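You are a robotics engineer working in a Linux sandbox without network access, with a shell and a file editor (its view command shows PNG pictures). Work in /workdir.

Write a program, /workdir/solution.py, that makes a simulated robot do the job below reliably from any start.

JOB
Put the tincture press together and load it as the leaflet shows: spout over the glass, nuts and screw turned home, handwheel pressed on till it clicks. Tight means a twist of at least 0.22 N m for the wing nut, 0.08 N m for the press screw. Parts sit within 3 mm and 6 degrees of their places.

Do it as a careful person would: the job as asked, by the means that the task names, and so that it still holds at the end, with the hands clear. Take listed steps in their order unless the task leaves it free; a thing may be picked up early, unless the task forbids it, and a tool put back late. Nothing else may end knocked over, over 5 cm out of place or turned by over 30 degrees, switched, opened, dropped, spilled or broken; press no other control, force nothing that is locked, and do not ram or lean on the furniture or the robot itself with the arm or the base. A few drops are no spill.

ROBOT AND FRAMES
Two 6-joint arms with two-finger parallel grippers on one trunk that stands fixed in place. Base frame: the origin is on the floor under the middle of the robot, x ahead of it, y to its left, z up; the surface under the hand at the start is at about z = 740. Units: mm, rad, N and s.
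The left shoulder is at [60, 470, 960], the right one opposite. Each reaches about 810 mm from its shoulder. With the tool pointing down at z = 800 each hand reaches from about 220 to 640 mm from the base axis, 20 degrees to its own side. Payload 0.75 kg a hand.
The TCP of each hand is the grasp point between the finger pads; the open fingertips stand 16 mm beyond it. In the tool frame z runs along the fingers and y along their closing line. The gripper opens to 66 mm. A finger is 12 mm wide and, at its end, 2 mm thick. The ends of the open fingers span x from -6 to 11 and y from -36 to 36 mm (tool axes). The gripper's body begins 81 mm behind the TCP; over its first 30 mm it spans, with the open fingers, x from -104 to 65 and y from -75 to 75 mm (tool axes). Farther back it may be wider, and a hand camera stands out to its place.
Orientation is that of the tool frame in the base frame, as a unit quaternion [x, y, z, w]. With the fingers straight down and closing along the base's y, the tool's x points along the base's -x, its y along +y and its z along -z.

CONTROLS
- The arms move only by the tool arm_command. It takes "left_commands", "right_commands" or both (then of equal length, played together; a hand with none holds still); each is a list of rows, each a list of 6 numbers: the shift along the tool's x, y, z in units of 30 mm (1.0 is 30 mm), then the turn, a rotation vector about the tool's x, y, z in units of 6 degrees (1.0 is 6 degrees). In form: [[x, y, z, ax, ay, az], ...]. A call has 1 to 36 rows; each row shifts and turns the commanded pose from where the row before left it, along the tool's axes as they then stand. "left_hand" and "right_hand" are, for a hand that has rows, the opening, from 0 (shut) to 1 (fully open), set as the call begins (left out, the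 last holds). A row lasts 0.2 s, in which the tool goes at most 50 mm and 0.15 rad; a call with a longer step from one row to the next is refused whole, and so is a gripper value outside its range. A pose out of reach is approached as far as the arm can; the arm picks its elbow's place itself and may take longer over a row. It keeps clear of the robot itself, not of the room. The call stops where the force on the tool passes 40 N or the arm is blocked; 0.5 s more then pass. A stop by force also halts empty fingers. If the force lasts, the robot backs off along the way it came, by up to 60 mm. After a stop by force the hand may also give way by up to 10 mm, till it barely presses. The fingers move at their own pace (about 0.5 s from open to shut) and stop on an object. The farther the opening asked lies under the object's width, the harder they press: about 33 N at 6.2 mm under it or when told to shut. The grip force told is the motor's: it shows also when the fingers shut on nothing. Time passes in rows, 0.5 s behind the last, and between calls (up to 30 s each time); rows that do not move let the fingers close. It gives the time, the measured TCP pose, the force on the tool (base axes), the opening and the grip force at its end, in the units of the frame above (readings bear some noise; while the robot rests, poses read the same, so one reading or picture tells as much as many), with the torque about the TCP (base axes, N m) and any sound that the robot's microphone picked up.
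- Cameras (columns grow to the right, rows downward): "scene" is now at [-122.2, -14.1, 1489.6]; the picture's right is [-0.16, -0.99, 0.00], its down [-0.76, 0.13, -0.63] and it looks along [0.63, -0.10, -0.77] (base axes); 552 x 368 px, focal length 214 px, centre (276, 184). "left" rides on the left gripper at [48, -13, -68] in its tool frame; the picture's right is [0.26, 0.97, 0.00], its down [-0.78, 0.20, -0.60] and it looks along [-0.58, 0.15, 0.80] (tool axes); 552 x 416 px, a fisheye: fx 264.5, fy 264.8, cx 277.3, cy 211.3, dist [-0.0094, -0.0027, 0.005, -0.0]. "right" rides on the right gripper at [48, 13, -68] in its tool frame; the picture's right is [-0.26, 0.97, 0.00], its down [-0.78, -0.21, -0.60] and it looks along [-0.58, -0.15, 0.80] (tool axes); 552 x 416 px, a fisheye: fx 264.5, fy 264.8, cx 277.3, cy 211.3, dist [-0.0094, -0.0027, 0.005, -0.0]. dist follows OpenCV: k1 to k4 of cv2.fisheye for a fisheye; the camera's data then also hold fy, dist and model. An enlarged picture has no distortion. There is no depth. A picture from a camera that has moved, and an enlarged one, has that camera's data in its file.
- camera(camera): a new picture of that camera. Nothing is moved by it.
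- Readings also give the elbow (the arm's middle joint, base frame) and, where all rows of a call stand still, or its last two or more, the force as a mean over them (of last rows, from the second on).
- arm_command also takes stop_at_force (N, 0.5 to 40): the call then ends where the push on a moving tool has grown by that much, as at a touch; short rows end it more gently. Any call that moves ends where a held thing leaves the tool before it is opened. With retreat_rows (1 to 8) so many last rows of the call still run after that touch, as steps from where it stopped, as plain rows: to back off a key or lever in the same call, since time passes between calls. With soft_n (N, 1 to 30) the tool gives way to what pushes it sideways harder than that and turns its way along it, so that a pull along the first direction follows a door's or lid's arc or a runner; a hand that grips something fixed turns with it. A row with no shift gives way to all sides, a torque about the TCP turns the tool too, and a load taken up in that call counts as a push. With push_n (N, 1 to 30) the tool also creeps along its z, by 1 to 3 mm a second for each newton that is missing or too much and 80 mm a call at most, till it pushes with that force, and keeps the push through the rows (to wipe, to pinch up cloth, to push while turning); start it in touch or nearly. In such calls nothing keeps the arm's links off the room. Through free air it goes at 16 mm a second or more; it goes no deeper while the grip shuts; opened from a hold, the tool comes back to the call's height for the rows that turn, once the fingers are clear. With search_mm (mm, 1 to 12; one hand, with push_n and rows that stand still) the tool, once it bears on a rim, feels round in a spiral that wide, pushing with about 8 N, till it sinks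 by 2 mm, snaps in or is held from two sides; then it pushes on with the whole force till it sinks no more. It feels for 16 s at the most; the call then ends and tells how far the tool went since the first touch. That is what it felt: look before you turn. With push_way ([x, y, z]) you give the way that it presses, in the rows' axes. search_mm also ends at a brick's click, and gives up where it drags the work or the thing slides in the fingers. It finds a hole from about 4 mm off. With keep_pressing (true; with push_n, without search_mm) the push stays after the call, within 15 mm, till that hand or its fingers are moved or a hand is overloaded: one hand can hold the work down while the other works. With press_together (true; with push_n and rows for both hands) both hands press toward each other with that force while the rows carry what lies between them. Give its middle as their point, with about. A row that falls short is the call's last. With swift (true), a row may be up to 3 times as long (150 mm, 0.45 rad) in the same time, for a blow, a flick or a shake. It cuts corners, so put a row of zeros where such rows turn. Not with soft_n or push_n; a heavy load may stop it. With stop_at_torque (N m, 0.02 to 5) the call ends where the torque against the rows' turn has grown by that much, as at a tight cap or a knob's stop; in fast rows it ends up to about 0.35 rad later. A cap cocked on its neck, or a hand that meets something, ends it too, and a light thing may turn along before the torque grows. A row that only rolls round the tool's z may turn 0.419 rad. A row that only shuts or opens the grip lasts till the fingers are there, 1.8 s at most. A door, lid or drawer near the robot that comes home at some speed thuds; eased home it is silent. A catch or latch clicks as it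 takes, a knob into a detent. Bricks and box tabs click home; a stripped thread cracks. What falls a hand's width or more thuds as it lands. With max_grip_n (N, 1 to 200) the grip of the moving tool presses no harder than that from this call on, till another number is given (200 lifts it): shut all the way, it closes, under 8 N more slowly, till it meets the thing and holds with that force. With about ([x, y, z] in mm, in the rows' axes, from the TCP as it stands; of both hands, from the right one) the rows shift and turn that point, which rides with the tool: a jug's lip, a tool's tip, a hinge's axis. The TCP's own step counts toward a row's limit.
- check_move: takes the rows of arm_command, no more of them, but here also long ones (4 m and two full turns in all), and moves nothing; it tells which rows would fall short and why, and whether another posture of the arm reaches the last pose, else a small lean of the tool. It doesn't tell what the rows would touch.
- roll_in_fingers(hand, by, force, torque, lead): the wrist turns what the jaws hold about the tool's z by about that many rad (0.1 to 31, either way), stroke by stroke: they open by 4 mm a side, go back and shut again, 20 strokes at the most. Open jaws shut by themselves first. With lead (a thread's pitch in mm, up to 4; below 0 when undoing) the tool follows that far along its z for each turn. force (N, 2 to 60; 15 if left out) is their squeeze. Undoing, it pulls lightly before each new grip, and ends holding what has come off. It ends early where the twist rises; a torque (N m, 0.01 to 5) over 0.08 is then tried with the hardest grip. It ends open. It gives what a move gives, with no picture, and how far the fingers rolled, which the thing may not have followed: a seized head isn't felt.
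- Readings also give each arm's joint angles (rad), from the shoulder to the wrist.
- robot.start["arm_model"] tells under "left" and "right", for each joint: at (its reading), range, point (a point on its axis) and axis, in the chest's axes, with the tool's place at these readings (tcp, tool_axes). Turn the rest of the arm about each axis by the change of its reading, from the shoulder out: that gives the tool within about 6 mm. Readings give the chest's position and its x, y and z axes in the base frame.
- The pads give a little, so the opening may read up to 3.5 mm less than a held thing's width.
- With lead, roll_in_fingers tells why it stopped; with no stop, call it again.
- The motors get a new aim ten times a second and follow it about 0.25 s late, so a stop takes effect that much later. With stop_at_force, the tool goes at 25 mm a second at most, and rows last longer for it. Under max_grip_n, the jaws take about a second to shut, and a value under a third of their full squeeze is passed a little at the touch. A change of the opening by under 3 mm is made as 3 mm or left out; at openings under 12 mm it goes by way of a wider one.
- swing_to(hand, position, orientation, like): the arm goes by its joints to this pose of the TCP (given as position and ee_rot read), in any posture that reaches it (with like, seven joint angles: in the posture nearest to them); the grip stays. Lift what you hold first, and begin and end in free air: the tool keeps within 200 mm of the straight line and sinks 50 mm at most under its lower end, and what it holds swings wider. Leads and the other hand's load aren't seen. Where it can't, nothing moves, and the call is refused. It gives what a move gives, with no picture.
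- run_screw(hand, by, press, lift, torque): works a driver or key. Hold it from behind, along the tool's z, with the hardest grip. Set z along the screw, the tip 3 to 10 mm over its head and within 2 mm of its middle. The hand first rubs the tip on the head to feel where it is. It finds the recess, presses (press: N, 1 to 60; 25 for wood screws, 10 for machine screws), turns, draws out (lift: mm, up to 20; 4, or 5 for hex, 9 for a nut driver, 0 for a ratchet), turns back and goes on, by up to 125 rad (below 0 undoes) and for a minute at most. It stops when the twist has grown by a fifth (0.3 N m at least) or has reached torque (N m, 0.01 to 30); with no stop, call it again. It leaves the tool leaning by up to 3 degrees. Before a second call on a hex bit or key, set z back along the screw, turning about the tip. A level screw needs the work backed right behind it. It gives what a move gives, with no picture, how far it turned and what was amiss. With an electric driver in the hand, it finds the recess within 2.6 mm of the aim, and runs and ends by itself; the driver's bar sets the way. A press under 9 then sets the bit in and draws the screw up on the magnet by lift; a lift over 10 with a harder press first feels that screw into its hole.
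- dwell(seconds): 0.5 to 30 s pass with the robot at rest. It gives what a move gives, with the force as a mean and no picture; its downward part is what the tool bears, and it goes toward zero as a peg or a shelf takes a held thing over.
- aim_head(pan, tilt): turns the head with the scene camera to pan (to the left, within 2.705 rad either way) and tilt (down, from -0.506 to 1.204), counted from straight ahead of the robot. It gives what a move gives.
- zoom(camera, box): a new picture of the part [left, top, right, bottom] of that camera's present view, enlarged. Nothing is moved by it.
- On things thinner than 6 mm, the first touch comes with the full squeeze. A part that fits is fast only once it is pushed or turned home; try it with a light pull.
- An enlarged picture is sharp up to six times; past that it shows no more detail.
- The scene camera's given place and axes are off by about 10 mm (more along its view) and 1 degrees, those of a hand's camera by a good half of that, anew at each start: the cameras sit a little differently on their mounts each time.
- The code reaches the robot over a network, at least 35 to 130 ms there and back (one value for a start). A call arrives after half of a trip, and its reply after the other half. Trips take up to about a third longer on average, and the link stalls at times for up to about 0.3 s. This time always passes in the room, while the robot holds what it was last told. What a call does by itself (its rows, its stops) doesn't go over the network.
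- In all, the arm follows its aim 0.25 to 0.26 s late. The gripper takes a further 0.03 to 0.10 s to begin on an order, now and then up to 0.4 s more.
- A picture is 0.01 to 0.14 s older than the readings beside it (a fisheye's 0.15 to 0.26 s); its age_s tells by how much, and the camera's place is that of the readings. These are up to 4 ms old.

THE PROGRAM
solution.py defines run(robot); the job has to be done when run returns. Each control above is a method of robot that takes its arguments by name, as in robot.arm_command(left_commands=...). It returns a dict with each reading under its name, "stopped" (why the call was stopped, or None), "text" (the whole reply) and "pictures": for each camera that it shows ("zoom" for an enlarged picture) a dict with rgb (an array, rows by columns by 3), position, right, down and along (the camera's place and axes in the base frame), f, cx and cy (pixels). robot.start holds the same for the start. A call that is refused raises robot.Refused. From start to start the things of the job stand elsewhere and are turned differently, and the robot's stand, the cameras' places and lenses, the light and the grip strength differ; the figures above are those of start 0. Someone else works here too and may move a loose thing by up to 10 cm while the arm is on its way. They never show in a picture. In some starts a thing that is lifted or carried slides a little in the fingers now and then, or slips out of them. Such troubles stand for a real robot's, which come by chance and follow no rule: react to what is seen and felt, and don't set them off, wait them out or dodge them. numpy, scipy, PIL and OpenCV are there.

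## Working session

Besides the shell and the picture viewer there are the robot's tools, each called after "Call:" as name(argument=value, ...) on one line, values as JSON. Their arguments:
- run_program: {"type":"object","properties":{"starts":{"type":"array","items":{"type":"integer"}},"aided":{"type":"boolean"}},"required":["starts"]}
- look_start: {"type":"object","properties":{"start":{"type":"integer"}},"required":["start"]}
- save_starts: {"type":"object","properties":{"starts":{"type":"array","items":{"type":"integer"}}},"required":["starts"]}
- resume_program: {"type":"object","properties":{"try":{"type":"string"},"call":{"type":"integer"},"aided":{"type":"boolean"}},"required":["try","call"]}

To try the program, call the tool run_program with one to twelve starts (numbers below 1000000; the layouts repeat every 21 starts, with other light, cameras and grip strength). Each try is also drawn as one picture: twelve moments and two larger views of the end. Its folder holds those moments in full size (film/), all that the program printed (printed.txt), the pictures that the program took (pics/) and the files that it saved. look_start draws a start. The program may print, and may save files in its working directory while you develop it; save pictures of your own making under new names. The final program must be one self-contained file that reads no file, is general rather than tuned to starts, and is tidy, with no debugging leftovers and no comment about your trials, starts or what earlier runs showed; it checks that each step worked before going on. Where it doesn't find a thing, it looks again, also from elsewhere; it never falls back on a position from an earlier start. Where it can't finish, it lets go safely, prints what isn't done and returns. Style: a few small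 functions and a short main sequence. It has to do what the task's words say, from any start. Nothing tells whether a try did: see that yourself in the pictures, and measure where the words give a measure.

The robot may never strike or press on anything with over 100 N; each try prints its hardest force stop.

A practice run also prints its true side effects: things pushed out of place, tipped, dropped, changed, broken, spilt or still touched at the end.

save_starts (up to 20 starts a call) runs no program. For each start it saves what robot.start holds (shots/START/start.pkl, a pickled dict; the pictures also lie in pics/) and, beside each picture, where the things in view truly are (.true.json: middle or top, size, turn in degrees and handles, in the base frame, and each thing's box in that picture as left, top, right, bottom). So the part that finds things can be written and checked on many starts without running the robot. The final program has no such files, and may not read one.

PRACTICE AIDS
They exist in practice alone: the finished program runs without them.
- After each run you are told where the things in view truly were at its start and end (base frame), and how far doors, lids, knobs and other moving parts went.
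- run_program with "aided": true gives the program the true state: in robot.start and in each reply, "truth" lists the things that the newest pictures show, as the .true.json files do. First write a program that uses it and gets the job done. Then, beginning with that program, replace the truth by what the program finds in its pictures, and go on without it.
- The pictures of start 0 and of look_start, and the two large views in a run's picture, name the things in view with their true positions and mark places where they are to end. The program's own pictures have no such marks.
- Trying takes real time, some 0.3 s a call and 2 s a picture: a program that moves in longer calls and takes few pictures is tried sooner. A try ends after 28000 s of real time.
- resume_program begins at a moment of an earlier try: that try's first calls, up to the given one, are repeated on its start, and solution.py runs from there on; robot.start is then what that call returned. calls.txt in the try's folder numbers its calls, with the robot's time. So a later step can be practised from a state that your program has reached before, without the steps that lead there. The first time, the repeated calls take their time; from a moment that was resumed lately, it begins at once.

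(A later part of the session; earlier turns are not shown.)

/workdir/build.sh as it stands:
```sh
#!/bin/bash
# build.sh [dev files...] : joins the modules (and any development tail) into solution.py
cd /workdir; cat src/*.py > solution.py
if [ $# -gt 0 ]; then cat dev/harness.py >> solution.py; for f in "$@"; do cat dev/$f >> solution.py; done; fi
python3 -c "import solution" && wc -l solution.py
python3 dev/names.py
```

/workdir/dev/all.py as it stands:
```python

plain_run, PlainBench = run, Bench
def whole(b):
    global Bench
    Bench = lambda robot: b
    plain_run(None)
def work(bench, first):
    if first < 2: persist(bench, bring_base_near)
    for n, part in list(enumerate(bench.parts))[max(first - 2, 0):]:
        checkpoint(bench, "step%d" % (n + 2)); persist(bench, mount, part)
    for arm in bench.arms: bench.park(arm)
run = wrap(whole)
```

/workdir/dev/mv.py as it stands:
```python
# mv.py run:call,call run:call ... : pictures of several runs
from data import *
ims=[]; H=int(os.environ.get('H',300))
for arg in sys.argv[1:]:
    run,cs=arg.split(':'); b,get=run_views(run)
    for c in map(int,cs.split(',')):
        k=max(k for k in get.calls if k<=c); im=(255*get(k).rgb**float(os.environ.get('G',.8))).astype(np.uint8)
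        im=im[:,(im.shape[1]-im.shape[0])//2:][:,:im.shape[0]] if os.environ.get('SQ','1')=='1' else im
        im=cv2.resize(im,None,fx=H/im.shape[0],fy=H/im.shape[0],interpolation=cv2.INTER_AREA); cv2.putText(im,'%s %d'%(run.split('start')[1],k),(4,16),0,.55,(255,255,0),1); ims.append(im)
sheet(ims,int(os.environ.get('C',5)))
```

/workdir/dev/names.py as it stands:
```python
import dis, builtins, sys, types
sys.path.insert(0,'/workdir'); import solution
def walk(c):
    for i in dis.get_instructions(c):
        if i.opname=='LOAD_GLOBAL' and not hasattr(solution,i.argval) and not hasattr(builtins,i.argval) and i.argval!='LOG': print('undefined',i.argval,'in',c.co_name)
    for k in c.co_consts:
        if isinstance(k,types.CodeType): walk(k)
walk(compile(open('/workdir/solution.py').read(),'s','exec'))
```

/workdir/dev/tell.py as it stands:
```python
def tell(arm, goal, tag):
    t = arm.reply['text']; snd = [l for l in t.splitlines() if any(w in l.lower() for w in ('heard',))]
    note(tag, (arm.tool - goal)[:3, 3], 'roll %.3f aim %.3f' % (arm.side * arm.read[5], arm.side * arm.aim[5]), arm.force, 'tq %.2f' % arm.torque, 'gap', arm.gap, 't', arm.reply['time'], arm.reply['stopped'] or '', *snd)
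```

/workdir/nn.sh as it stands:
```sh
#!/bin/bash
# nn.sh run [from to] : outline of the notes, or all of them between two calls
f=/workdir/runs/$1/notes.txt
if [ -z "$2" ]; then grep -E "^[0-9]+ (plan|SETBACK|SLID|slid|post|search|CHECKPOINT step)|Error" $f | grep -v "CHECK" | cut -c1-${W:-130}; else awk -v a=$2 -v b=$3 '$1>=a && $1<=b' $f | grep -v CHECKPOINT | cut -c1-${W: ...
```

View /workdir/pics/a.png

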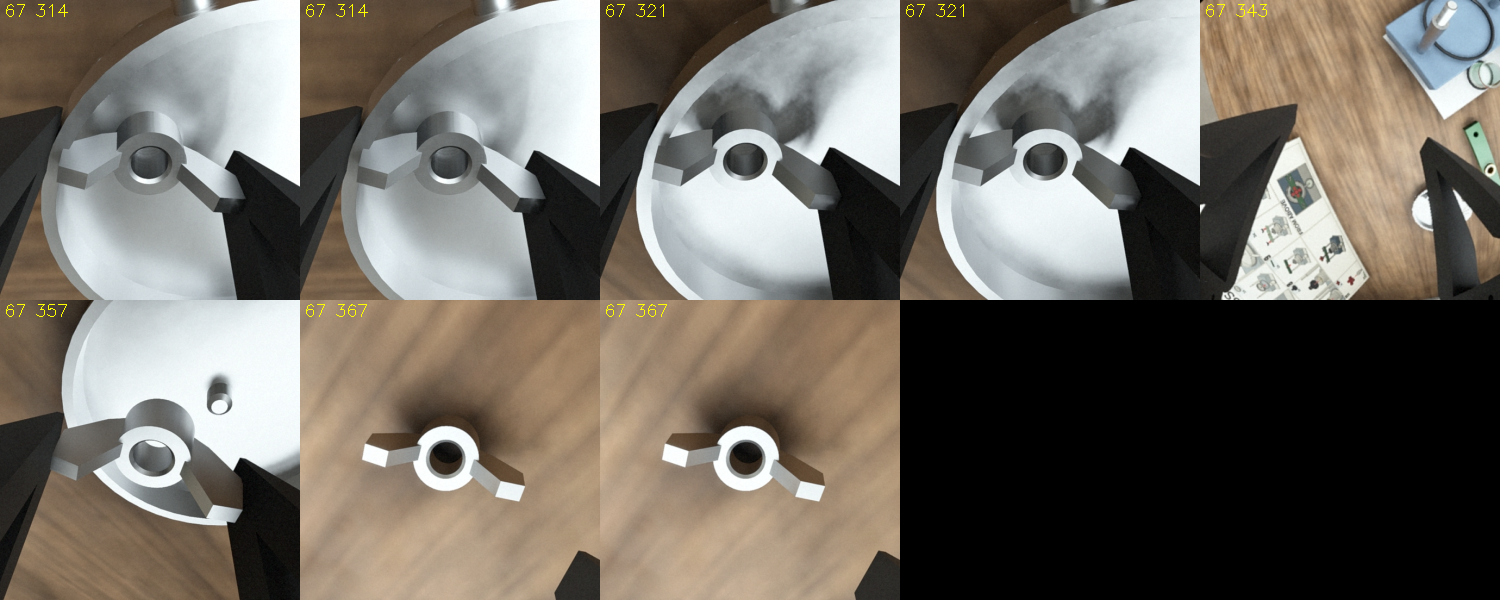

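```bash
cd /workdir; ./build.sh note.py tell.py all.py; rm -rf /tmp/src_045; cp -r src /tmp/src_045
```

```text
1977 solution.py
```

Call:
run_program(starts=[86,88,91,92,89,76,121,83,72,75])

```text
start 86: the program ran to its end; ended at 2616 s after 996 calls; force stops 0; side effects: none; picture: runs/045_start86/film.png
truly, at the start (base frame, mm): tincture press base middle [590.0, 25.0, 844.0], turned 105.0 degrees; dram glass middle [354.0, 24.0, 762.0], turned 57.0 degrees; spouted drip pan middle [617.0, 290.0, 749.0], turned -11.0 degrees; grooved drain disc middle [340.0, 332.0, 745.0], turned 64.0 degrees; perforated sleeve middle [432.0, 286.0, 772.0], turned -83.0 degrees; muslin herb bundle middle [395.0, 426.0, 760.0], turned -117.0 degrees; black press plate middle [405.0, 191.0, 757.0], turned -80.0 degrees; green crossbar middle [390.0, -330.0, 751.0], turned -150.0 degrees; wing nut middle [293.0, -157.0, 748.0], turned -3.0 degrees; wing nut middle [347.0, -123.0, 748.0], turned -81.0 degrees; press screw middle [596.0, -153.0, 803.0], turned -124.0 degrees; red handwheel middle [435.0, -216.0, 750.0], turned 68.0 degrees; press screw holder middle [596.0, -153.0, 760.0], turned -124.0 degrees
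truly, at the end (base frame, mm): tincture press base middle [364.0, -38.0, 844.0], turned 86.0 degrees; dram glass middle [421.0, -42.0, 770.0], turned -19.0 degrees; spouted drip pan middle [354.0, -38.0, 805.0], turned 85.0 degrees; grooved drain disc middle [336.0, -37.0, 805.0], turned -3.0 degrees; perforated sleeve middle [337.0, -37.0, 832.0], turned 105.0 degrees; black press plate middle [336.0, -38.0, 867.0], turned 31.0 degrees; green crossbar middle [337.0, -36.0, 926.0], turned 86.0 degrees; wing nut middle [344.0, 39.0, 942.0], turned 115.0 degrees; wing nut middle [332.0, -111.0, 942.0], turned 74.0 degrees; press screw middle [337.0, -36.0, 934.0], turned -79.0 degrees; red handwheel middle [338.0, -36.0, 990.0], turned -79.0 degrees
real 2891 2 setbacks 709 MB

start 88: the program ran to its end; ended at 2436 s after 937 calls; force stops 0; side effects: none; picture: runs/045_start88/film.png
truly, at the start (base frame, mm): tincture press base middle [501.0, 42.0, 844.0], turned -81.0 degrees; dram glass middle [278.0, 266.0, 762.0], turned -155.0 degrees; spouted drip pan middle [492.0, 327.0, 749.0], turned -69.0 degrees; grooved drain disc middle [246.0, 131.0, 745.0], turned -15.0 degrees; perforated sleeve middle [262.0, 450.0, 772.0], turned 111.0 degrees; muslin herb bundle middle [457.0, 522.0, 760.0], turned 6.0 degrees; black press plate middle [333.0, -250.0, 757.0], turned -150.0 degrees; green crossbar middle [328.0, 85.0, 751.0], turned -97.0 degrees; wing nut middle [230.0, 16.0, 748.0], turned -93.0 degrees; wing nut middle [582.0, -121.0, 748.0], turned 70.0 degrees; press screw middle [481.0, -136.0, 803.0], turned -89.0 degrees; red handwheel middle [315.0, -153.0, 750.0], turned 15.0 degrees; press screw holder middle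 [481.0, -136.0, 760.0], turned -89.0 degrees
truly, at the end (base frame, mm): tincture press base middle [348.0, 106.0, 844.0], turned -161.0 degrees; dram glass middle [330.0, 160.0, 770.0], turned 151.0 degrees; spouted drip pan middle [351.0, 97.0, 805.0], turned -162.0 degrees; grooved drain disc middle [356.0, 80.0, 805.0], turned -71.0 degrees; perforated sleeve middle [356.0, 81.0, 832.0], turned -94.0 degrees; muslin herb bundle middle [356.0, 79.0, 830.0], turned -161.0 degrees; black press plate middle [357.0, 82.0, 867.0], turned 4.0 degrees; green crossbar middle [357.0, 81.0, 926.0], turned -161.0 degrees; wing nut middle [286.0, 57.0, 942.0], turned -43.0 degrees; press screw middle [357.0, 81.0, 934.0], turned -145.0 degrees; red handwheel middle [357.0, 81.0, 990.0], turned -55.0 degrees
real 2643 3 setbacks 421 MB

start 91: the program ran to its end; ended at 2733 s after 1054 calls; force stops 0; side effects: none; picture: runs/045_start91/film.png
truly, at the start (base frame, mm): tincture press base middle [535.0, 136.0, 844.0], turned -91.0 degrees; dram glass middle [321.0, 313.0, 762.0], turned -74.0 degrees; spouted drip pan middle [602.0, 427.0, 749.0], turned 101.0 degrees; grooved drain disc middle [314.0, 219.0, 745.0], turned 161.0 degrees; perforated sleeve middle [437.0, 414.0, 772.0], turned 74.0 degrees; muslin herb bundle middle [473.0, 505.0, 760.0], turned 91.0 degrees; black press plate middle [405.0, -101.0, 757.0], turned -179.0 degrees; green crossbar middle [483.0, -35.0, 751.0], turned 1.0 degrees; wing nut middle [331.0, -40.0, 748.0], turned -81.0 degrees; wing nut middle [335.0, 110.0, 748.0], turned 166.0 degrees; press screw middle [627.0, -111.0, 803.0], turned -88.0 degrees; red handwheel middle [354.0, -239.0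, 750.0], turned -32.0 degrees; press screw holder middle [627.0, -111.0, 760.0], turned -88.0 degrees
truly, at the end (base frame, mm): tincture press base middle [366.0, 60.0, 844.0], turned 78.0 degrees; dram glass middle [422.0, 49.0, 770.0], turned 10.0 degrees; spouted drip pan middle [357.0, 62.0, 805.0], turned 76.0 degrees; grooved drain disc middle [340.0, 67.0, 805.0], turned 136.0 degrees; perforated sleeve middle [340.0, 67.0, 832.0], turned 3.0 degrees; black press plate middle [340.0, 68.0, 867.0], turned 78.0 degrees; green crossbar middle [341.0, 66.0, 926.0], turned -102.0 degrees; wing nut middle [325.0, -8.0, 942.0], turned -102.0 degrees; wing nut middle [356.0, 139.0, 942.0], turned 17.0 degrees; press screw middle [341.0, 66.0, 934.0], turned 4.0 degrees; red handwheel middle [341.0, 66.0, 990.0], turned -176.0 degrees
real 3102 4 setbacks 326 MB

start 92: the program ran to its end; ended at 1859 s after 732 calls; force stops 0; side effects: none; picture: runs/045_start92/film.png
truly, at the start (base frame, mm): tincture press base middle [604.0, 2.0, 844.0], turned 100.0 degrees; dram glass middle [375.0, 311.0, 762.0], turned -168.0 degrees; spouted drip pan middle [548.0, 226.0, 749.0], turned -96.0 degrees; grooved drain disc middle [437.0, 455.0, 745.0], turned 33.0 degrees; perforated sleeve middle [336.0, 218.0, 772.0], turned 114.0 degrees; muslin herb bundle middle [331.0, -37.0, 760.0], turned 160.0 degrees; black press plate middle [389.0, -186.0, 757.0], turned 155.0 degrees; green crossbar middle [664.0, -267.0, 751.0], turned 80.0 degrees; wing nut middle [454.0, 13.0, 748.0], turned 88.0 degrees; wing nut middle [420.0, -379.0, 748.0], turned 46.0 degrees; press screw middle [575.0, -289.0, 803.0], turned -122.0 degrees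; red handwheel middle [281.0, -243.0, 750.0], turned -55.0 degrees; press screw holder middle [575.0, -289.0, 760.0], turned -122.0 degrees
truly, at the end (base frame, mm): tincture press base middle [440.0, -222.0, 844.0], turned 37.0 degrees; dram glass middle [373.0, -138.0, 762.0], turned -143.0 degrees; spouted drip pan middle [356.0, 80.0, 749.0], turned -163.0 degrees; grooved drain disc middle [489.0, -393.0, 745.0], turned -178.0 degrees; perforated sleeve middle [636.0, -243.0, 772.0], turned 27.0 degrees; muslin herb bundle middle [331.0, -37.0, 760.0], turned 160.0 degrees; black press plate middle [324.0, -355.0, 757.0], turned -17.0 degrees; green crossbar middle [684.0, -277.0, 751.0], turned 58.0 degrees; wing nut middle [464.0, 89.0, 751.0], turned 147.0 degrees; wing nut middle [406.0, -367.0, 751.0], turned 141.0 degrees; press screw middle [513.0, -332.0, 803.0], turned -89.0 degrees; red handwheel middle [461.0, 22.0, 750.0], turned 43.0 degrees; press screw holder middle [513.0, -333.0, 760.0], turned -88.0 degrees
Stopped: the glass did not go into its place. Not mounted: glass, pan, disc, sleeve, bundle, plate, crossbar, wing nut, wing nut, press screw, handwheel
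real 2300 12 setbacks 733 MB

start 89: the program ran to its end; ended at 2074 s after 854 calls; force stops 0; side effects: none; picture: runs/045_start89/film.png
truly, at the start (base frame, mm): tincture press base middle [492.0, -82.0, 844.0], turned -77.0 degrees; dram glass middle [316.0, 395.0, 762.0], turned 29.0 degrees; spouted drip pan middle [337.0, 113.0, 749.0], turned -80.0 degrees; grooved drain disc middle [275.0, 274.0, 745.0], turned 174.0 degrees; perforated sleeve middle [480.0, 206.0, 772.0], turned -7.0 degrees; muslin herb bundle middle [364.0, 242.0, 760.0], turned 175.0 degrees; black press plate middle [286.0, -30.0, 757.0], turned 11.0 degrees; green crossbar middle [323.0, -304.0, 751.0], turned 84.0 degrees; wing nut middle [310.0, -128.0, 748.0], turned 33.0 degrees; wing nut middle [297.0, -501.0, 748.0], turned 45.0 degrees; press screw middle [595.0, -303.0, 803.0], turned -126.0 degrees; red handwheel middle [250.0, -351.0, 750.0], turned -93.0 degrees
truly, at the end (base frame, mm): tincture press base middle [346.0, -132.0, 844.0], turned -5.0 degrees; dram glass middle [341.0, -189.0, 770.0], turned -50.0 degrees; spouted drip pan middle [346.0, -125.0, 805.0], turned -5.0 degrees; grooved drain disc middle [348.0, -107.0, 805.0], turned -155.0 degrees; perforated sleeve middle [347.0, -106.0, 832.0], turned 38.0 degrees; muslin herb bundle middle [346.0, -105.0, 830.0], turned -173.0 degrees; black press plate middle [347.0, -105.0, 867.0], turned 67.0 degrees; green crossbar middle [348.0, -106.0, 926.0], turned -5.0 degrees; wing nut middle [274.0, -100.0, 942.0], turned -168.0 degrees; wing nut middle [423.0, -113.0, 942.0], turned -20.0 degrees; press screw middle [348.0, -106.0, 934.0], turned 56.0 degrees; red handwheel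 middle [348.0, -106.0, 990.0], turned -124.0 degrees
real 2511 1 setbacks 619 MB

start 76: the program ran to its end; ended at 2198 s after 887 calls; force stops 0; side effects: none; picture: runs/045_start76/film.png
truly, at the start (base frame, mm): tincture press base middle [483.0, 137.0, 844.0], turned -100.0 degrees; dram glass middle [469.0, 499.0, 762.0], turned -10.0 degrees; spouted drip pan middle [612.0, 412.0, 749.0], turned -40.0 degrees; grooved drain disc middle [328.0, 272.0, 745.0], turned -14.0 degrees; perforated sleeve middle [401.0, 398.0, 772.0], turned -161.0 degrees; muslin herb bundle middle [445.0, 303.0, 760.0], turned -157.0 degrees; black press plate middle [419.0, -231.0, 757.0], turned -18.0 degrees; green crossbar middle [645.0, 116.0, 751.0], turned -91.0 degrees; wing nut middle [388.0, -33.0, 748.0], turned -151.0 degrees; press screw middle [567.0, -89.0, 803.0], turned -72.0 degrees; red handwheel middle [452.0, -117.0, 750.0], turned -119.0 degrees; press screw holder middle [567.0, -89.0, 760.0], turned -72.0 degrees
truly, at the end (base frame, mm): tincture press base middle [385.0, 88.0, 844.0], turned -149.0 degrees; dram glass middle [355.0, 137.0, 770.0], turned 74.0 degrees; spouted drip pan middle [389.0, 81.0, 805.0], turned -147.0 degrees; perforated sleeve middle [399.0, 66.0, 832.0], turned -67.0 degrees; black press plate middle [399.0, 68.0, 867.0], turned -180.0 degrees; green crossbar middle [451.0, 364.0, 751.0], turned -70.0 degrees; wing nut middle [592.0, 298.0, 751.0], turned 13.0 degrees; wing nut middle [322.0, -121.0, 751.0], turned -149.0 degrees; press screw middle [550.0, -121.0, 803.0], turned -72.0 degrees; red handwheel middle [452.0, -117.0, 750.0], turned -119.0 degrees
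Stopped: the crossbar cannot be found. Not mounted: crossbar, wing nut, wing nut, press screw, handwheel
real 2392 17 setbacks 743 MB

start 121: the program ran to its end; ended at 2370 s after 908 calls; force stops 0; side effects: none; picture: runs/045_start121/film.png
truly, at the start (base frame, mm): tincture press base middle [509.0, -2.0, 844.0], turned -93.0 degrees; dram glass middle [269.0, 5.0, 762.0], turned -133.0 degrees; spouted drip pan middle [520.0, 238.0, 749.0], turned 12.0 degrees; grooved drain disc middle [395.0, 212.0, 745.0], turned 131.0 degrees; perforated sleeve middle [350.0, 316.0, 772.0], turned -91.0 degrees; muslin herb bundle middle [351.0, 415.0, 760.0], turned 125.0 degrees; black press plate middle [361.0, 23.0, 757.0], turned -70.0 degrees; green crossbar middle [681.0, -192.0, 751.0], turned 81.0 degrees; wing nut middle [300.0, -155.0, 748.0], turned 74.0 degrees; wing nut middle [383.0, -56.0, 748.0], turned 62.0 degrees; press screw middle [559.0, -205.0, 803.0], turned -93.0 degrees; red handwheel middle [482.0, -311.0, 750.0], turned 107.0 degrees; press screw holder middle [559.0, -205.0, 760.0], turned -93.0 degrees
truly, at the end (base frame, mm): tincture press base middle [382.0, -122.0, 844.0], turned -171.0 degrees; dram glass middle [373.0, -64.0, 770.0], turned 37.0 degrees; spouted drip pan middle [382.0, -131.0, 805.0], turned -170.0 degrees; grooved drain disc middle [385.0, -148.0, 805.0], turned 155.0 degrees; perforated sleeve middle [384.0, -148.0, 832.0], turned -155.0 degrees; muslin herb bundle middle [383.0, -148.0, 830.0], turned -137.0 degrees; black press plate middle [384.0, -147.0, 867.0], turned -166.0 degrees; green crossbar middle [385.0, -148.0, 926.0], turned 8.0 degrees; wing nut middle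 [460.0, -136.0, 942.0], turned 146.0 degrees; wing nut middle [312.0, -159.0, 942.0], turned 173.0 degrees; press screw middle [385.0, -148.0, 934.0], turned -156.0 degrees; red handwheel middle [385.0, -148.0, 990.0], turned 25.0 degrees
real 2702 4 setbacks 395 MB

start 83: the program ran to its end; ended at 2285 s after 907 calls; force stops 0; side effects: none; picture: runs/045_start83/film.png
truly, at the start (base frame, mm): tincture press base middle [473.0, -6.0, 844.0], turned -98.0 degrees; dram glass middle [255.0, 137.0, 762.0], turned -172.0 degrees; spouted drip pan middle [502.0, 213.0, 749.0], turned -62.0 degrees; grooved drain disc middle [294.0, -2.0, 745.0], turned -179.0 degrees; perforated sleeve middle [512.0, 400.0, 772.0], turned -33.0 degrees; muslin herb bundle middle [345.0, 303.0, 760.0], turned 146.0 degrees; black press plate middle [284.0, -114.0, 757.0], turned 104.0 degrees; green crossbar middle [669.0, -153.0, 751.0], turned 72.0 degrees; wing nut middle [418.0, -231.0, 748.0], turned 90.0 degrees; wing nut middle [305.0, -308.0, 748.0], turned -59.0 degrees; press screw middle [484.0, -228.0, 803.0], turned -100.0 degrees; red handwheel middle [385.0, -416.0, 750.0], turned -92.0 degrees; press screw holder middle [484.0, -228.0, 760.0], turned -100.0 degrees
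truly, at the end (base frame, mm): tincture press base middle [302.0, -35.0, 844.0], turned -88.0 degrees; dram glass middle [245.0, -36.0, 770.0], turned -155.0 degrees; spouted drip pan middle [311.0, -34.0, 805.0], turned -88.0 degrees; grooved drain disc middle [329.0, -33.0, 805.0], turned -117.0 degrees; perforated sleeve middle [328.0, -33.0, 832.0], turned 135.0 degrees; black press plate middle [329.0, -33.0, 867.0], turned -59.0 degrees; green crossbar middle [328.0, -33.0, 926.0], turned 92.0 degrees; wing nut middle [325.0, 41.0, 942.0], turned 152.0 degrees; wing nut middle [331.0, -109.0, 942.0], turned 62.0 degrees; press screw middle [328.0, -33.0, 934.0], turned 123.0 degrees; red handwheel middle [328.0, -33.0, 990.0], turned 33.0 degrees; press screw holder middle [484.0, -228.0, 760.0], turned -100.0 degrees
real 2596 1 setbacks 574 MB

start 72: the program ran to its end; ended at 2626 s after 1055 calls; force stops 0; side effects: none; picture: runs/045_start72/film.png
truly, at the start (base frame, mm): tincture press base middle [499.0, -51.0, 844.0], turned -75.0 degrees; dram glass middle [280.0, 159.0, 762.0], turned -58.0 degrees; spouted drip pan middle [576.0, 169.0, 749.0], turned -120.0 degrees; grooved drain disc middle [442.0, 123.0, 745.0], turned -77.0 degrees; perforated sleeve middle [541.0, 401.0, 772.0], turned -66.0 degrees; muslin herb bundle middle [334.0, 407.0, 760.0], turned 115.0 degrees; black press plate middle [306.0, 42.0, 757.0], turned 62.0 degrees; green crossbar middle [553.0, -329.0, 751.0], turned -170.0 degrees; wing nut middle [315.0, -153.0, 748.0], turned -22.0 degrees; wing nut middle [467.0, -239.0, 748.0], turned 73.0 degrees; press screw middle [554.0, -241.0, 803.0], turned -77.0 degrees; red handwheel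 middle [409.0, -418.0, 750.0], turned -27.0 degrees; press screw holder middle [554.0, -241.0, 760.0], turned -77.0 degrees
truly, at the end (base frame, mm): tincture press base middle [384.0, -150.0, 844.0], turned -2.0 degrees; dram glass middle [382.0, -207.0, 770.0], turned -52.0 degrees; spouted drip pan middle [383.0, -143.0, 805.0], turned -2.0 degrees; grooved drain disc middle [384.0, -125.0, 805.0], turned -49.0 degrees; perforated sleeve middle [383.0, -124.0, 832.0], turned 96.0 degrees; muslin herb bundle middle [381.0, -124.0, 830.0], turned -37.0 degrees; black press plate middle [382.0, -123.0, 867.0], turned -134.0 degrees; green crossbar middle [385.0, -123.0, 926.0], turned -2.0 degrees; wing nut middle [460.0, -126.0, 942.0], turned -24.0 degrees; wing nut middle [310.0, -121.0, 942.0], turned -16.0 degrees; press screw middle [385.0, -123.0, 934.0], turned -61.0 degrees; red handwheel middle [385.0, -123.0, 990.0], turned -151.0 degrees
real 2856 5 setbacks 731 MB

start 75: the program ran to its end; ended at 2208 s after 913 calls; force stops 0; side effects: none; picture: runs/045_start75/film.png
truly, at the start (base frame, mm): tincture press base middle [535.0, 17.0, 844.0], turned -107.0 degrees; dram glass middle [323.0, 3.0, 762.0], turned 54.0 degrees; spouted drip pan middle [589.0, 347.0, 749.0], turned 176.0 degrees; grooved drain disc middle [447.0, 200.0, 745.0], turned 142.0 degrees; perforated sleeve middle [341.0, 149.0, 772.0], turned 82.0 degrees; muslin herb bundle middle [329.0, 400.0, 760.0], turned 158.0 degrees; black press plate middle [321.0, -112.0, 757.0], turned -86.0 degrees; green crossbar middle [655.0, -215.0, 751.0], turned 68.0 degrees; wing nut middle [322.0, -341.0, 748.0], turned 90.0 degrees; wing nut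 middle [492.0, -350.0, 748.0], turned -143.0 degrees; press screw middle [475.0, -220.0, 803.0], turned -56.0 degrees; red handwheel middle [400.0, -477.0, 750.0], turned -7.0 degrees; press screw holder middle [475.0, -220.0, 760.0], turned -56.0 degrees
truly, at the end (base frame, mm): tincture press base middle [357.0, 48.0, 844.0], turned 90.0 degrees; dram glass middle [415.0, 48.0, 770.0], turned 175.0 degrees; spouted drip pan middle [348.0, 48.0, 805.0], turned 90.0 degrees; grooved drain disc middle [329.0, 48.0, 805.0], turned -97.0 degrees; perforated sleeve middle [329.0, 49.0, 832.0], turned 142.0 degrees; black press plate middle [329.0, 49.0, 867.0], turned -85.0 degrees; green crossbar middle [331.0, 49.0, 926.0], turned 90.0 degrees; wing nut middle [331.0, -27.0, 942.0], turned 107.0 degrees; wing nut middle [331.0, 123.0, 942.0], turned 120.0 degrees; press screw middle [331.0, 49.0, 934.0], turned -74.0 degrees; red handwheel middle [331.0, 49.0, 990.0], turned -164.0 degrees; press screw holder middle [472.0, -220.0, 760.0], turned -56.0 degrees
real 2579 0 setbacks 321 MB
```

```bash
cd /workdir; ./nn.sh 045_start92; echo; ./nn.sh 045_start76
```

```text
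70 slide 255 ('r', '43+14', [-210.0, -202.0]) [ 411.5 -206.8] turn -54 short -22
70 plan pan left [563.6 223.1] goal [360.  62. 740.] cost 0+0+10 tilt 0.00
93 plan disc left [433.9 453.4]  [410. -62. 740.] cost 5+7+43 tilt 0.40
113 plan disc right [409.  -63.4] goal [ 494. -348.  740.] cost 0+1+17 tilt 0.00
133 plan plate right [ 386.3 -187.7] goal [ 324. -356.  740.] cost 2+2+7 tilt 0.20
152 plan draw right [ 662.6 -268.3] [ 679.5 -279. ] turn -0.25 cost 64 later 52 now inf
165 plan wing nut right [ 409.6 -371.9]  [ 386.  -214.   743.3] cost 17+22+79 tilt 0.54
172 SETBACK the fingers did not get round the wing nut 
177 slide 190 ('r', '43+14', [-210.0, -202.0]) [ 411.5 -206.8] turn -54 short -22
177 plan holder [-36.   0.] 13.917536574681241 inf
177 plan press screw right [ 572.8 -290. ] goal [ 536.8 -290.   743.9] cost 1+0+0 tilt 0.01
186 post 20.9
188 slid 37.0 of 36.0 20.9 [10.7  2.6 -1.5] [ 1.1 -0.3  0.7] None
193 plan wing nut right [ 410.2 -372.7]  [ 296.  -128.   744.4] cost 20+28+40 tilt 0.20
204 SETBACK the wing nut has slid in the hand 
220 slide 225 ('r', '58+14', [-230.0, -182.0]) [ 396.9 -189.4] turn -58 short -25
220 plan sleeve left [332.7 216.7]  [410. -54. 740.] cost 3+8+48 tilt 0.25
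244 plan sleeve right [406.1 -57.5] goal [ 628. -208.  740.] cost 3+7+13 tilt 0.25
268 plan wing nut right [ 399.8 -264. ]  [ 346. -152.  740.] cost 18+17+51 tilt 0.85
288 plan wing nut right [ 339.8 -135.6] goal [ 410.  -364.   744.4] cost 6+11+10 tilt 0.40
307 plan wing nut left [440.4  12.2]  [479.8 131.  748.5] cost 17+13+159 tilt 0.30
326 plan wing nut left [475.  130.9] goal [430.  160.  741.7] cost 16+18+100 tilt 0.65
344 plan handwheel right [ 278.9 -244.1]  [410. -64. 740.] cost 2+2+136 tilt 0.20
364 plan handwheel left [410.3 -62.6] goal [512. 150. 740.] cost 6+5+100 tilt 0.40
395 post 13.7
422 slid 292.0 of 293.0 13.7 [ 14.2  12.5 -10.2] [4.6 4.8 4.6] None
427 SLID [-12.7   0.1   0.7  -0.   -0.   -5.4] short -14 margin 26.0
442 plan wing nut left [431.  162.4] goal [460.  88. 740.] cost 0+1+24 tilt 0.01
464 plan handwheel left [511.2 147.8] goal [458.  22. 740.] cost 2+6+10 tilt 0.21
481 plan glass left [371.2 310.6] goal [ 371.3 -135.2  748. ] cost 7+16+0 tilt 0.59
520 SETBACK the glass did not go into its place 
528 plan glass right [ 365.6 -132.4] goal [ 371.5 -135.1  748. ] cost 3+5+0 tilt 0.00
555 search [-3.1  1.4  0.7] [-4.2 -5.1 11.4] : [-3.0, -1.4, -2.2]
560 SETBACK the glass is not where it was 
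571 plan glass right [ 365.9 -136.4] goal [ 371.6 -134.9  748. ] cost 3+5+0 tilt 0.02
574 SETBACK the glass is not where it was 
585 plan glass right [ 366.  -136.1] goal [ 371.5 -134.8  748.3] cost 12+12+0 tilt 0.60
588 SETBACK the glass is not where it was 
600 plan glass right [ 366.1 -137.2] goal [ 371.2 -135.9  745.4] cost 12+12+0 tilt 0.61
604 SETBACK the glass is not where it was 
616 plan glass left [ 366.3 -137.7] goal [ 371.9 -136.6  747.5] cost 17+17+0 tilt 0.62
619 SETBACK the glass is not where it was 
631 plan glass right [ 366.8 -136.7] goal [ 371.9 -134.9  747.7] cost 21+23+0 tilt 0.21
634 SETBACK the glass is not where it was 
647 plan glass right [ 366.7 -137.1] goal [ 371.6 -134.7  748.1] cost 23+25+0 tilt 0.03
654 SETBACK the glass is not where it was 
665 plan glass right [ 365.8 -136.9] goal [ 371.1 -135.1  748.2] cost 26+28+0 tilt 0.19
686 SETBACK the base is not where it was 
703 plan glass right [495.6 -47.4] goal [ 371.3 -135.2  748.3] cost 7+27+0 tilt 0.40
729 SETBACK the glass did not go into its place 

71 slide 314 ('r', '108+15', [-173.0, -41.0]) [366.3  84.8] turn -46 short -6
71 plan draw left [641.1 120.3] [642.3 240.3] turn 0.50 cost 39 later 18 now inf
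87 SETBACK the crossbar is not where it was 
100 slide 314 ('r', '108+15', [-173.0, -41.0]) [366.3  84.8] turn -46 short -6
100 plan draw left [641.4 120.1] [642.3 200.1] turn 0.75 cost 78 later 51 now inf
112 SETBACK the crossbar is not where it was 
125 slide 309 ('r', '108+15', [-173.0, -41.0]) [366.3  84.8] turn -46 short -6
125 plan draw left [638.3 188. ] [610.  262.8] turn 0.25 cost 21 later 12 now inf
139 plan crossbar left [607.9 262.8] goal [508. 368. 740.] cost 5+6+2 tilt 0.40
158 plan holder [-18.  -31.2] 36.2634772512028 inf
158 plan press screw right [562.4 -86.5] goal [ 544.4 -117.7  743.8] cost 8+5+0 tilt 0.40
169 post 20.9
171 slid 37.0 of 36.0 20.9 [ 8.8  9.1 -2.5] [-0.3  1.9 -0.6] None
176 plan wing nut right [528.1   4.5] goal [ 306.  -146.   744.4] cost 31+29+23 tilt 0.45
188 SETBACK the right arm was stopped: stopped in row 5 (right hand): the held thing left the tool; the commanded pose is now the 
195 slide 280 ('r', '108+15', [-173.0, -41.0]) [366.3  84.8] turn -46 short -6
195 plan wing nut right [515.3  -1.1] goal [ 316.  -118.   743.3] cost 29+5+13 tilt 0.40
215 plan wing nut right [387.2 -40.8] goal [ 342.  -178.   743.3] cost 14+22+9 tilt 0.54
222 SETBACK the fingers did not get round the wing nut 
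227 slide 265 ('r', '108+15', [-173.0, -41.0]) [366.3  84.8] turn -46 short -6
227 plan wing nut left [386.3 -38. ]  [304.  120.  744.4] cost 12+26+45 tilt 0.30
247 SETBACK the wing nut is not where it was 
254 slide 265 ('r', '108+15', [-173.0, -41.0]) [366.3  84.8] turn -46 short -6
254 plan wing nut left [305.4 119.4] goal [584. 304. 740.] cost 0+3+6 tilt 0.00
284 post 13.6
303 slid 179.0 of 177.0 13.6 [16.4 13.  -7. ] [ 36.  -11.7   0.5] None
309 SLID [-14.6   2.9  -0.2  -0.2   0.   -3.2] short -2 margin 6.0
322 plan glass left [462.1 501.8] goal [349.4 138.9 748. ] cost 0+5+0 tilt 0.01
349 plan pan left [616.  431.6] goal [393.8  66.7 796.6] cost 11+17+0 tilt 0.40
382 SETBACK the pan did not go into its place 
390 plan pan left [391.9  68. ] goal [392.7  68.  798.2] cost 15+8+0 tilt 0.01
394 SETBACK the pan is not where it was 
407 plan pan right [392.1  67.8] goal [392.9  68.2 798. ] cost 14+12+0 tilt 0.80
431 plan disc left [322.5 272.8] goal [395.1  67.5 801.2] cost 6+16+0 tilt 0.00
466 plan sleeve left [394.  398.9] goal [394.6  66.9 800.4] cost 0+5+0 tilt 0.02
491 plan bundle left [440.  304.3] goal [394.1  66.3 852.2] cost 0+1+0 tilt 0.00
523 plan plate right [ 411.4 -229.6] goal [394.5  66.8 850.2] cost 10+11+0 tilt 0.80
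549 plan crossbar left [510.6 367.2] goal [395.8  67.3 916.3] cost 0+6+0 tilt 0.01
562 SETBACK the left arm was stopped: stopped in row 5 (left hand): the held thing left the tool; the commanded pose is now the me
575 plan crossbar left [442.6 361. ] goal [395.8  67.3 916.3] cost 0+6+0 tilt 0.00
587 SETBACK the crossbar is not in the hand as it should be 
596 plan crossbar left [446.8 363.3] goal [395.8  67.3 916.3] cost 0+15+0 tilt 0.03
599 SETBACK the crossbar is not where it was 
638 SETBACK the crossbar cannot be found 
677 SETBACK the crossbar cannot be found 
720 SETBACK the crossbar cannot be found 
763 SETBACK the crossbar cannot be found 
803 SETBACK the crossbar cannot be found 
839 SETBACK the crossbar cannot be found 
881 SETBACK the crossbar cannot be found 
```

```bash
cd /workdir; ./nn.sh 045_start92 481 600; cd dev; python3 mv.py 045_start92:505,509,514,519,520,527,533,548,559,560
```

```text
481 measure handwheel left 0.74 [-0.3  1.6  1.2 -0.1 -0.1  0.2] 
481 SITS glass [445.7   4.    0.6   0. ] -8.0
481 plan glass left [371.2 310.6] goal [ 371.3 -135.2  748. ] cost 7+16+0 tilt 0.59
484 measure glass left 0.61 [ 1.  -0.9  2.2 -0.2 -0.  -0. ] 
487 measure glass left 0.60 [-0.1  0.  -0.2 -0.2  0.1 -0. ] 
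488 at [ 1.7 -0.6  1.   0.1  0.   0.1] [0.  0.6 3.3]
491 hand glass 0.60 gap 39.8 [-0.9  0.1 -2.7  0.5 -4.3 -0.7]
494 hand glass 0.71 gap 39.6 [-1.5 -0.1 -1.4  0.3  3.6  0.3]
495 measure base left 0.67 [-1.5  1.2 -0.3  0.4  0.2  0.1] 
495 off [-0.7 -0.9  3.1 -6.4 -0.3 -0.9]
498 hand glass 0.65 gap 39.6 [-1.5 -0.1 -1.3  0.2  3.9  0.3]
499 measure base left 0.64 [ 0.3 -0.2 -0.  -0.1  0.1  0.1] 
499 off [ 1.  -1.   1.1 -0.5  0.1 -0.3]
504 hand glass 0.69 gap 39.6 [-1.5 -0.1 -1.3  0.6  3.7  0.5]
505 measure base left 0.59 [ 0.1  0.1  0.3 -0.2  0.  -0. ] 
505 off [ 0.7  1.2 -1.4  0.1 -0.4 -0.1]
508 hand glass 0.67 gap 39.6 [-1.5 -0.1 -1.3  0.4  3.8  0.6]
509 measure base left 0.66 [-0.1 -0.3  0.   0.   0.   0. ] 
509 off [ 0.  -0.7 -0.7  0.2  0.3 -0. ]
510 depth -2.5 [-0.9 -1.  -1.3] [ 0.5 -1.   2.7]
514 measure base left 0.68 [ 0.4 -0.  -0.3 -0.   0.  -0. ] 
515 measure glass left 0.66 [-1.5  6.4 -6.5 -0.1 -0.  -0. ] 
515 SITS glass [6.8 3.8 0.3 0. ] -7.8
519 measure base right 0.74 [ 0.3 -1.  -0.1 -0.2 -0.4 -0.2] 
520 measure glass right 0.61 [-0.7 -0.2  1.   0.   0.   0. ] 
520 measure glass right 0.61 [-0.  0.  0.  0.  0.  0.] 
520 SITS glass [7.  2.7 0.3 0. ] -6.7
520 SETBACK the glass did not go into its place 
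525 SITS glass [7.  2.7 0.3 0. ] -6.7
527 measure base right 0.69 [0.2 0.3 0.4 0.1 0.1 0.1] 
528 measure glass right 0.66 [ 0.7 -0.2 -0.9  0.  -0.   0. ] 
528 measure glass right 0.66 [ 0.  0. -0.  0. -0.  0.] 
528 SITS glass [6.4 3.6 0.3 0. ] -7.6
528 plan glass right [ 365.6 -132.4] goal [ 371.5 -135.1  748. ] cost 3+5+0 tilt 0.00
531 measure glass right 0.91 [-0.1  0.3 -0.4  0.1 -0.1  0. ] 
533 measure glass right 0.92 [-0.1 -0.1  0.4 -0.   0.1 -0. ] 
534 at [ 1.  -1.4 -1.4  0.1  0.1 -0. ] [0.6 0.1 2.3]
537 hand glass 0.72 gap 39.6 [-0.4  0.   1.4 -0.4 -0.3  0.3]
539 hand glass 0.63 gap 39.6 [ 0.2  0.2  1.1 -0.2 -2.6  0.2]
540 measure base right 0.38 [ 0.3  0.   1.   0.1 -0.1  0.3] 
540 off [ 1.  -2.5 13.3 -1.9  0.3 -0.4]
542 hand glass 0.64 gap 39.6 [ 0.1  0.2  1.3 -0.1 -2.4  0.2]
543 measure base right 0.50 [ 1.2  1.5 -1.2  0.4 -0.   0.5] 
543 off [ 1.1  2.1  1.3  0.5  0.3 -0.6]
547 hand glass 0.76 gap 39.6 [-0.4 -0.   1.6 -0.4 -0.6  0.3]
548 measure base right 0.45 [ 0.9  2.5 -1.7  0.4 -0.1  0.5] 
548 off [ 1.3  3.2  2.4  2.1 -0.4 -0.6]
551 hand glass 0.59 gap 39.6 [ 0.2  0.2  1.2 -0.1 -2.3  0.2]
552 measure base right 0.44 [ 0.6  1.9 -0.9  0.4  0.1  0.2] 
552 off [ 1.2  1.7  1.8 -1.5  0.1  0.2]
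554 depth -2.5 [0.3 2.6 2.8] [-2.3 -1.4 10.7]
555 search [-3.1  1.4  0.7] [-4.2 -5.1 11.4] : [-3.0, -1.4, -2.2]
559 measure base right 0.40 [ 0.2  0.  -0.6 -0.   0.2 -0.5] 
560 measure glass right 0.40 [-0.3  3.6  1.  -0.4 -0.1  0. ] 
560 SETBACK the glass is not where it was 
567 measure base right 0.73 [-2.8 -6.3  3.5 -0.7 -0.3  0.1] 
568 measure glass right 0.76 [-3.1 -2.1 -3.3 -0.3 -0.1  0. ] 
568 measure glass right 0.79 [ 0.5  0.7 -1.6  0.2 -0.3 -0. ] 
568 SITS glass [4.4 0.1 1.4 0. ] -4.1
570 measure base right 0.76 [-1.   0.4  0.1 -0.4  0.2 -0.5] 
571 measure glass right 0.55 [-1.8  0.4 -0.1  0.   0.  -0. ] 
571 measure glass right 0.55 [-0.  0. -0.  0.  0. -0.] 
571 SITS glass [6.3 0.3 1.3 0. ] -4.3
571 plan glass right [ 365.9 -136.4] goal [ 371.6 -134.9  748. ] cost 3+5+0 tilt 0.02
574 measure glass right 0.41 [ 0.1  0.2  0.1  0.3 -0.  -0. ] 
574 SETBACK the glass is not where it was 
581 measure base right 0.73 [ 0.5  0.8  0.2  0.   0.1 -0.3] 
582 measure glass right 0.75 [ 0.5  0.7 -1.6 -0.1  0.   0. ] 
582 measure glass right 0.77 [-0.  -0.1 -0.1 -0.2  0.   0. ] 
582 SITS glass [6.1 2.  1.2 0. ] -6.0
584 measure base right 0.70 [ 0.  -1.   0.1 -0.1 -0.1 -0.2] 
585 measure glass right 0.60 [-0.3 -0.8  0.9  0.  -0.  -0. ] 
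585 measure glass right 0.60 [ 0.   0.   0.1  0.  -0.  -0. ] 
585 SITS glass [6.  1.1 1.3 0. ] -5.1
585 plan glass right [ 366.  -136.1] goal [ 371.5 -134.8  748.3] cost 12+12+0 tilt 0.60
588 measure glass right 0.28 [-0.1 -0.3 -0.1 -0.2  0.   0. ] 
588 SETBACK the glass is not where it was 
595 measure base right 0.71 [ 0.  -0.  -0.  -0.  -0.1 -0.1] 
596 measure glass right 0.62 [-0.2  0.1  0.4  0.   0.  -0. ] 
596 measure glass right 0.64 [-0.   0.   0.   0.   0.1 -0. ] 
596 SITS glass [6.3 0.7 1.2 0. ] -4.7
599 measure base left 0.63 [ 0.4  0.7 -2.9  0.   0.2  0.5] 
600 measure glass left 0.69 [ 0.7  0.1  3.  -0.2  0.1  0. ] 
600 measure glass left 0.73 [-0.  -0.4  0.1 -0.6  0.   0. ] 
600 SITS glass [ 5.7 -1.6  1.1  0. ] -1.6
600 plan glass right [ 366.1 -137.2] goal [ 371.2 -135.9  745.4] cost 12+12+0 tilt 0.61
```

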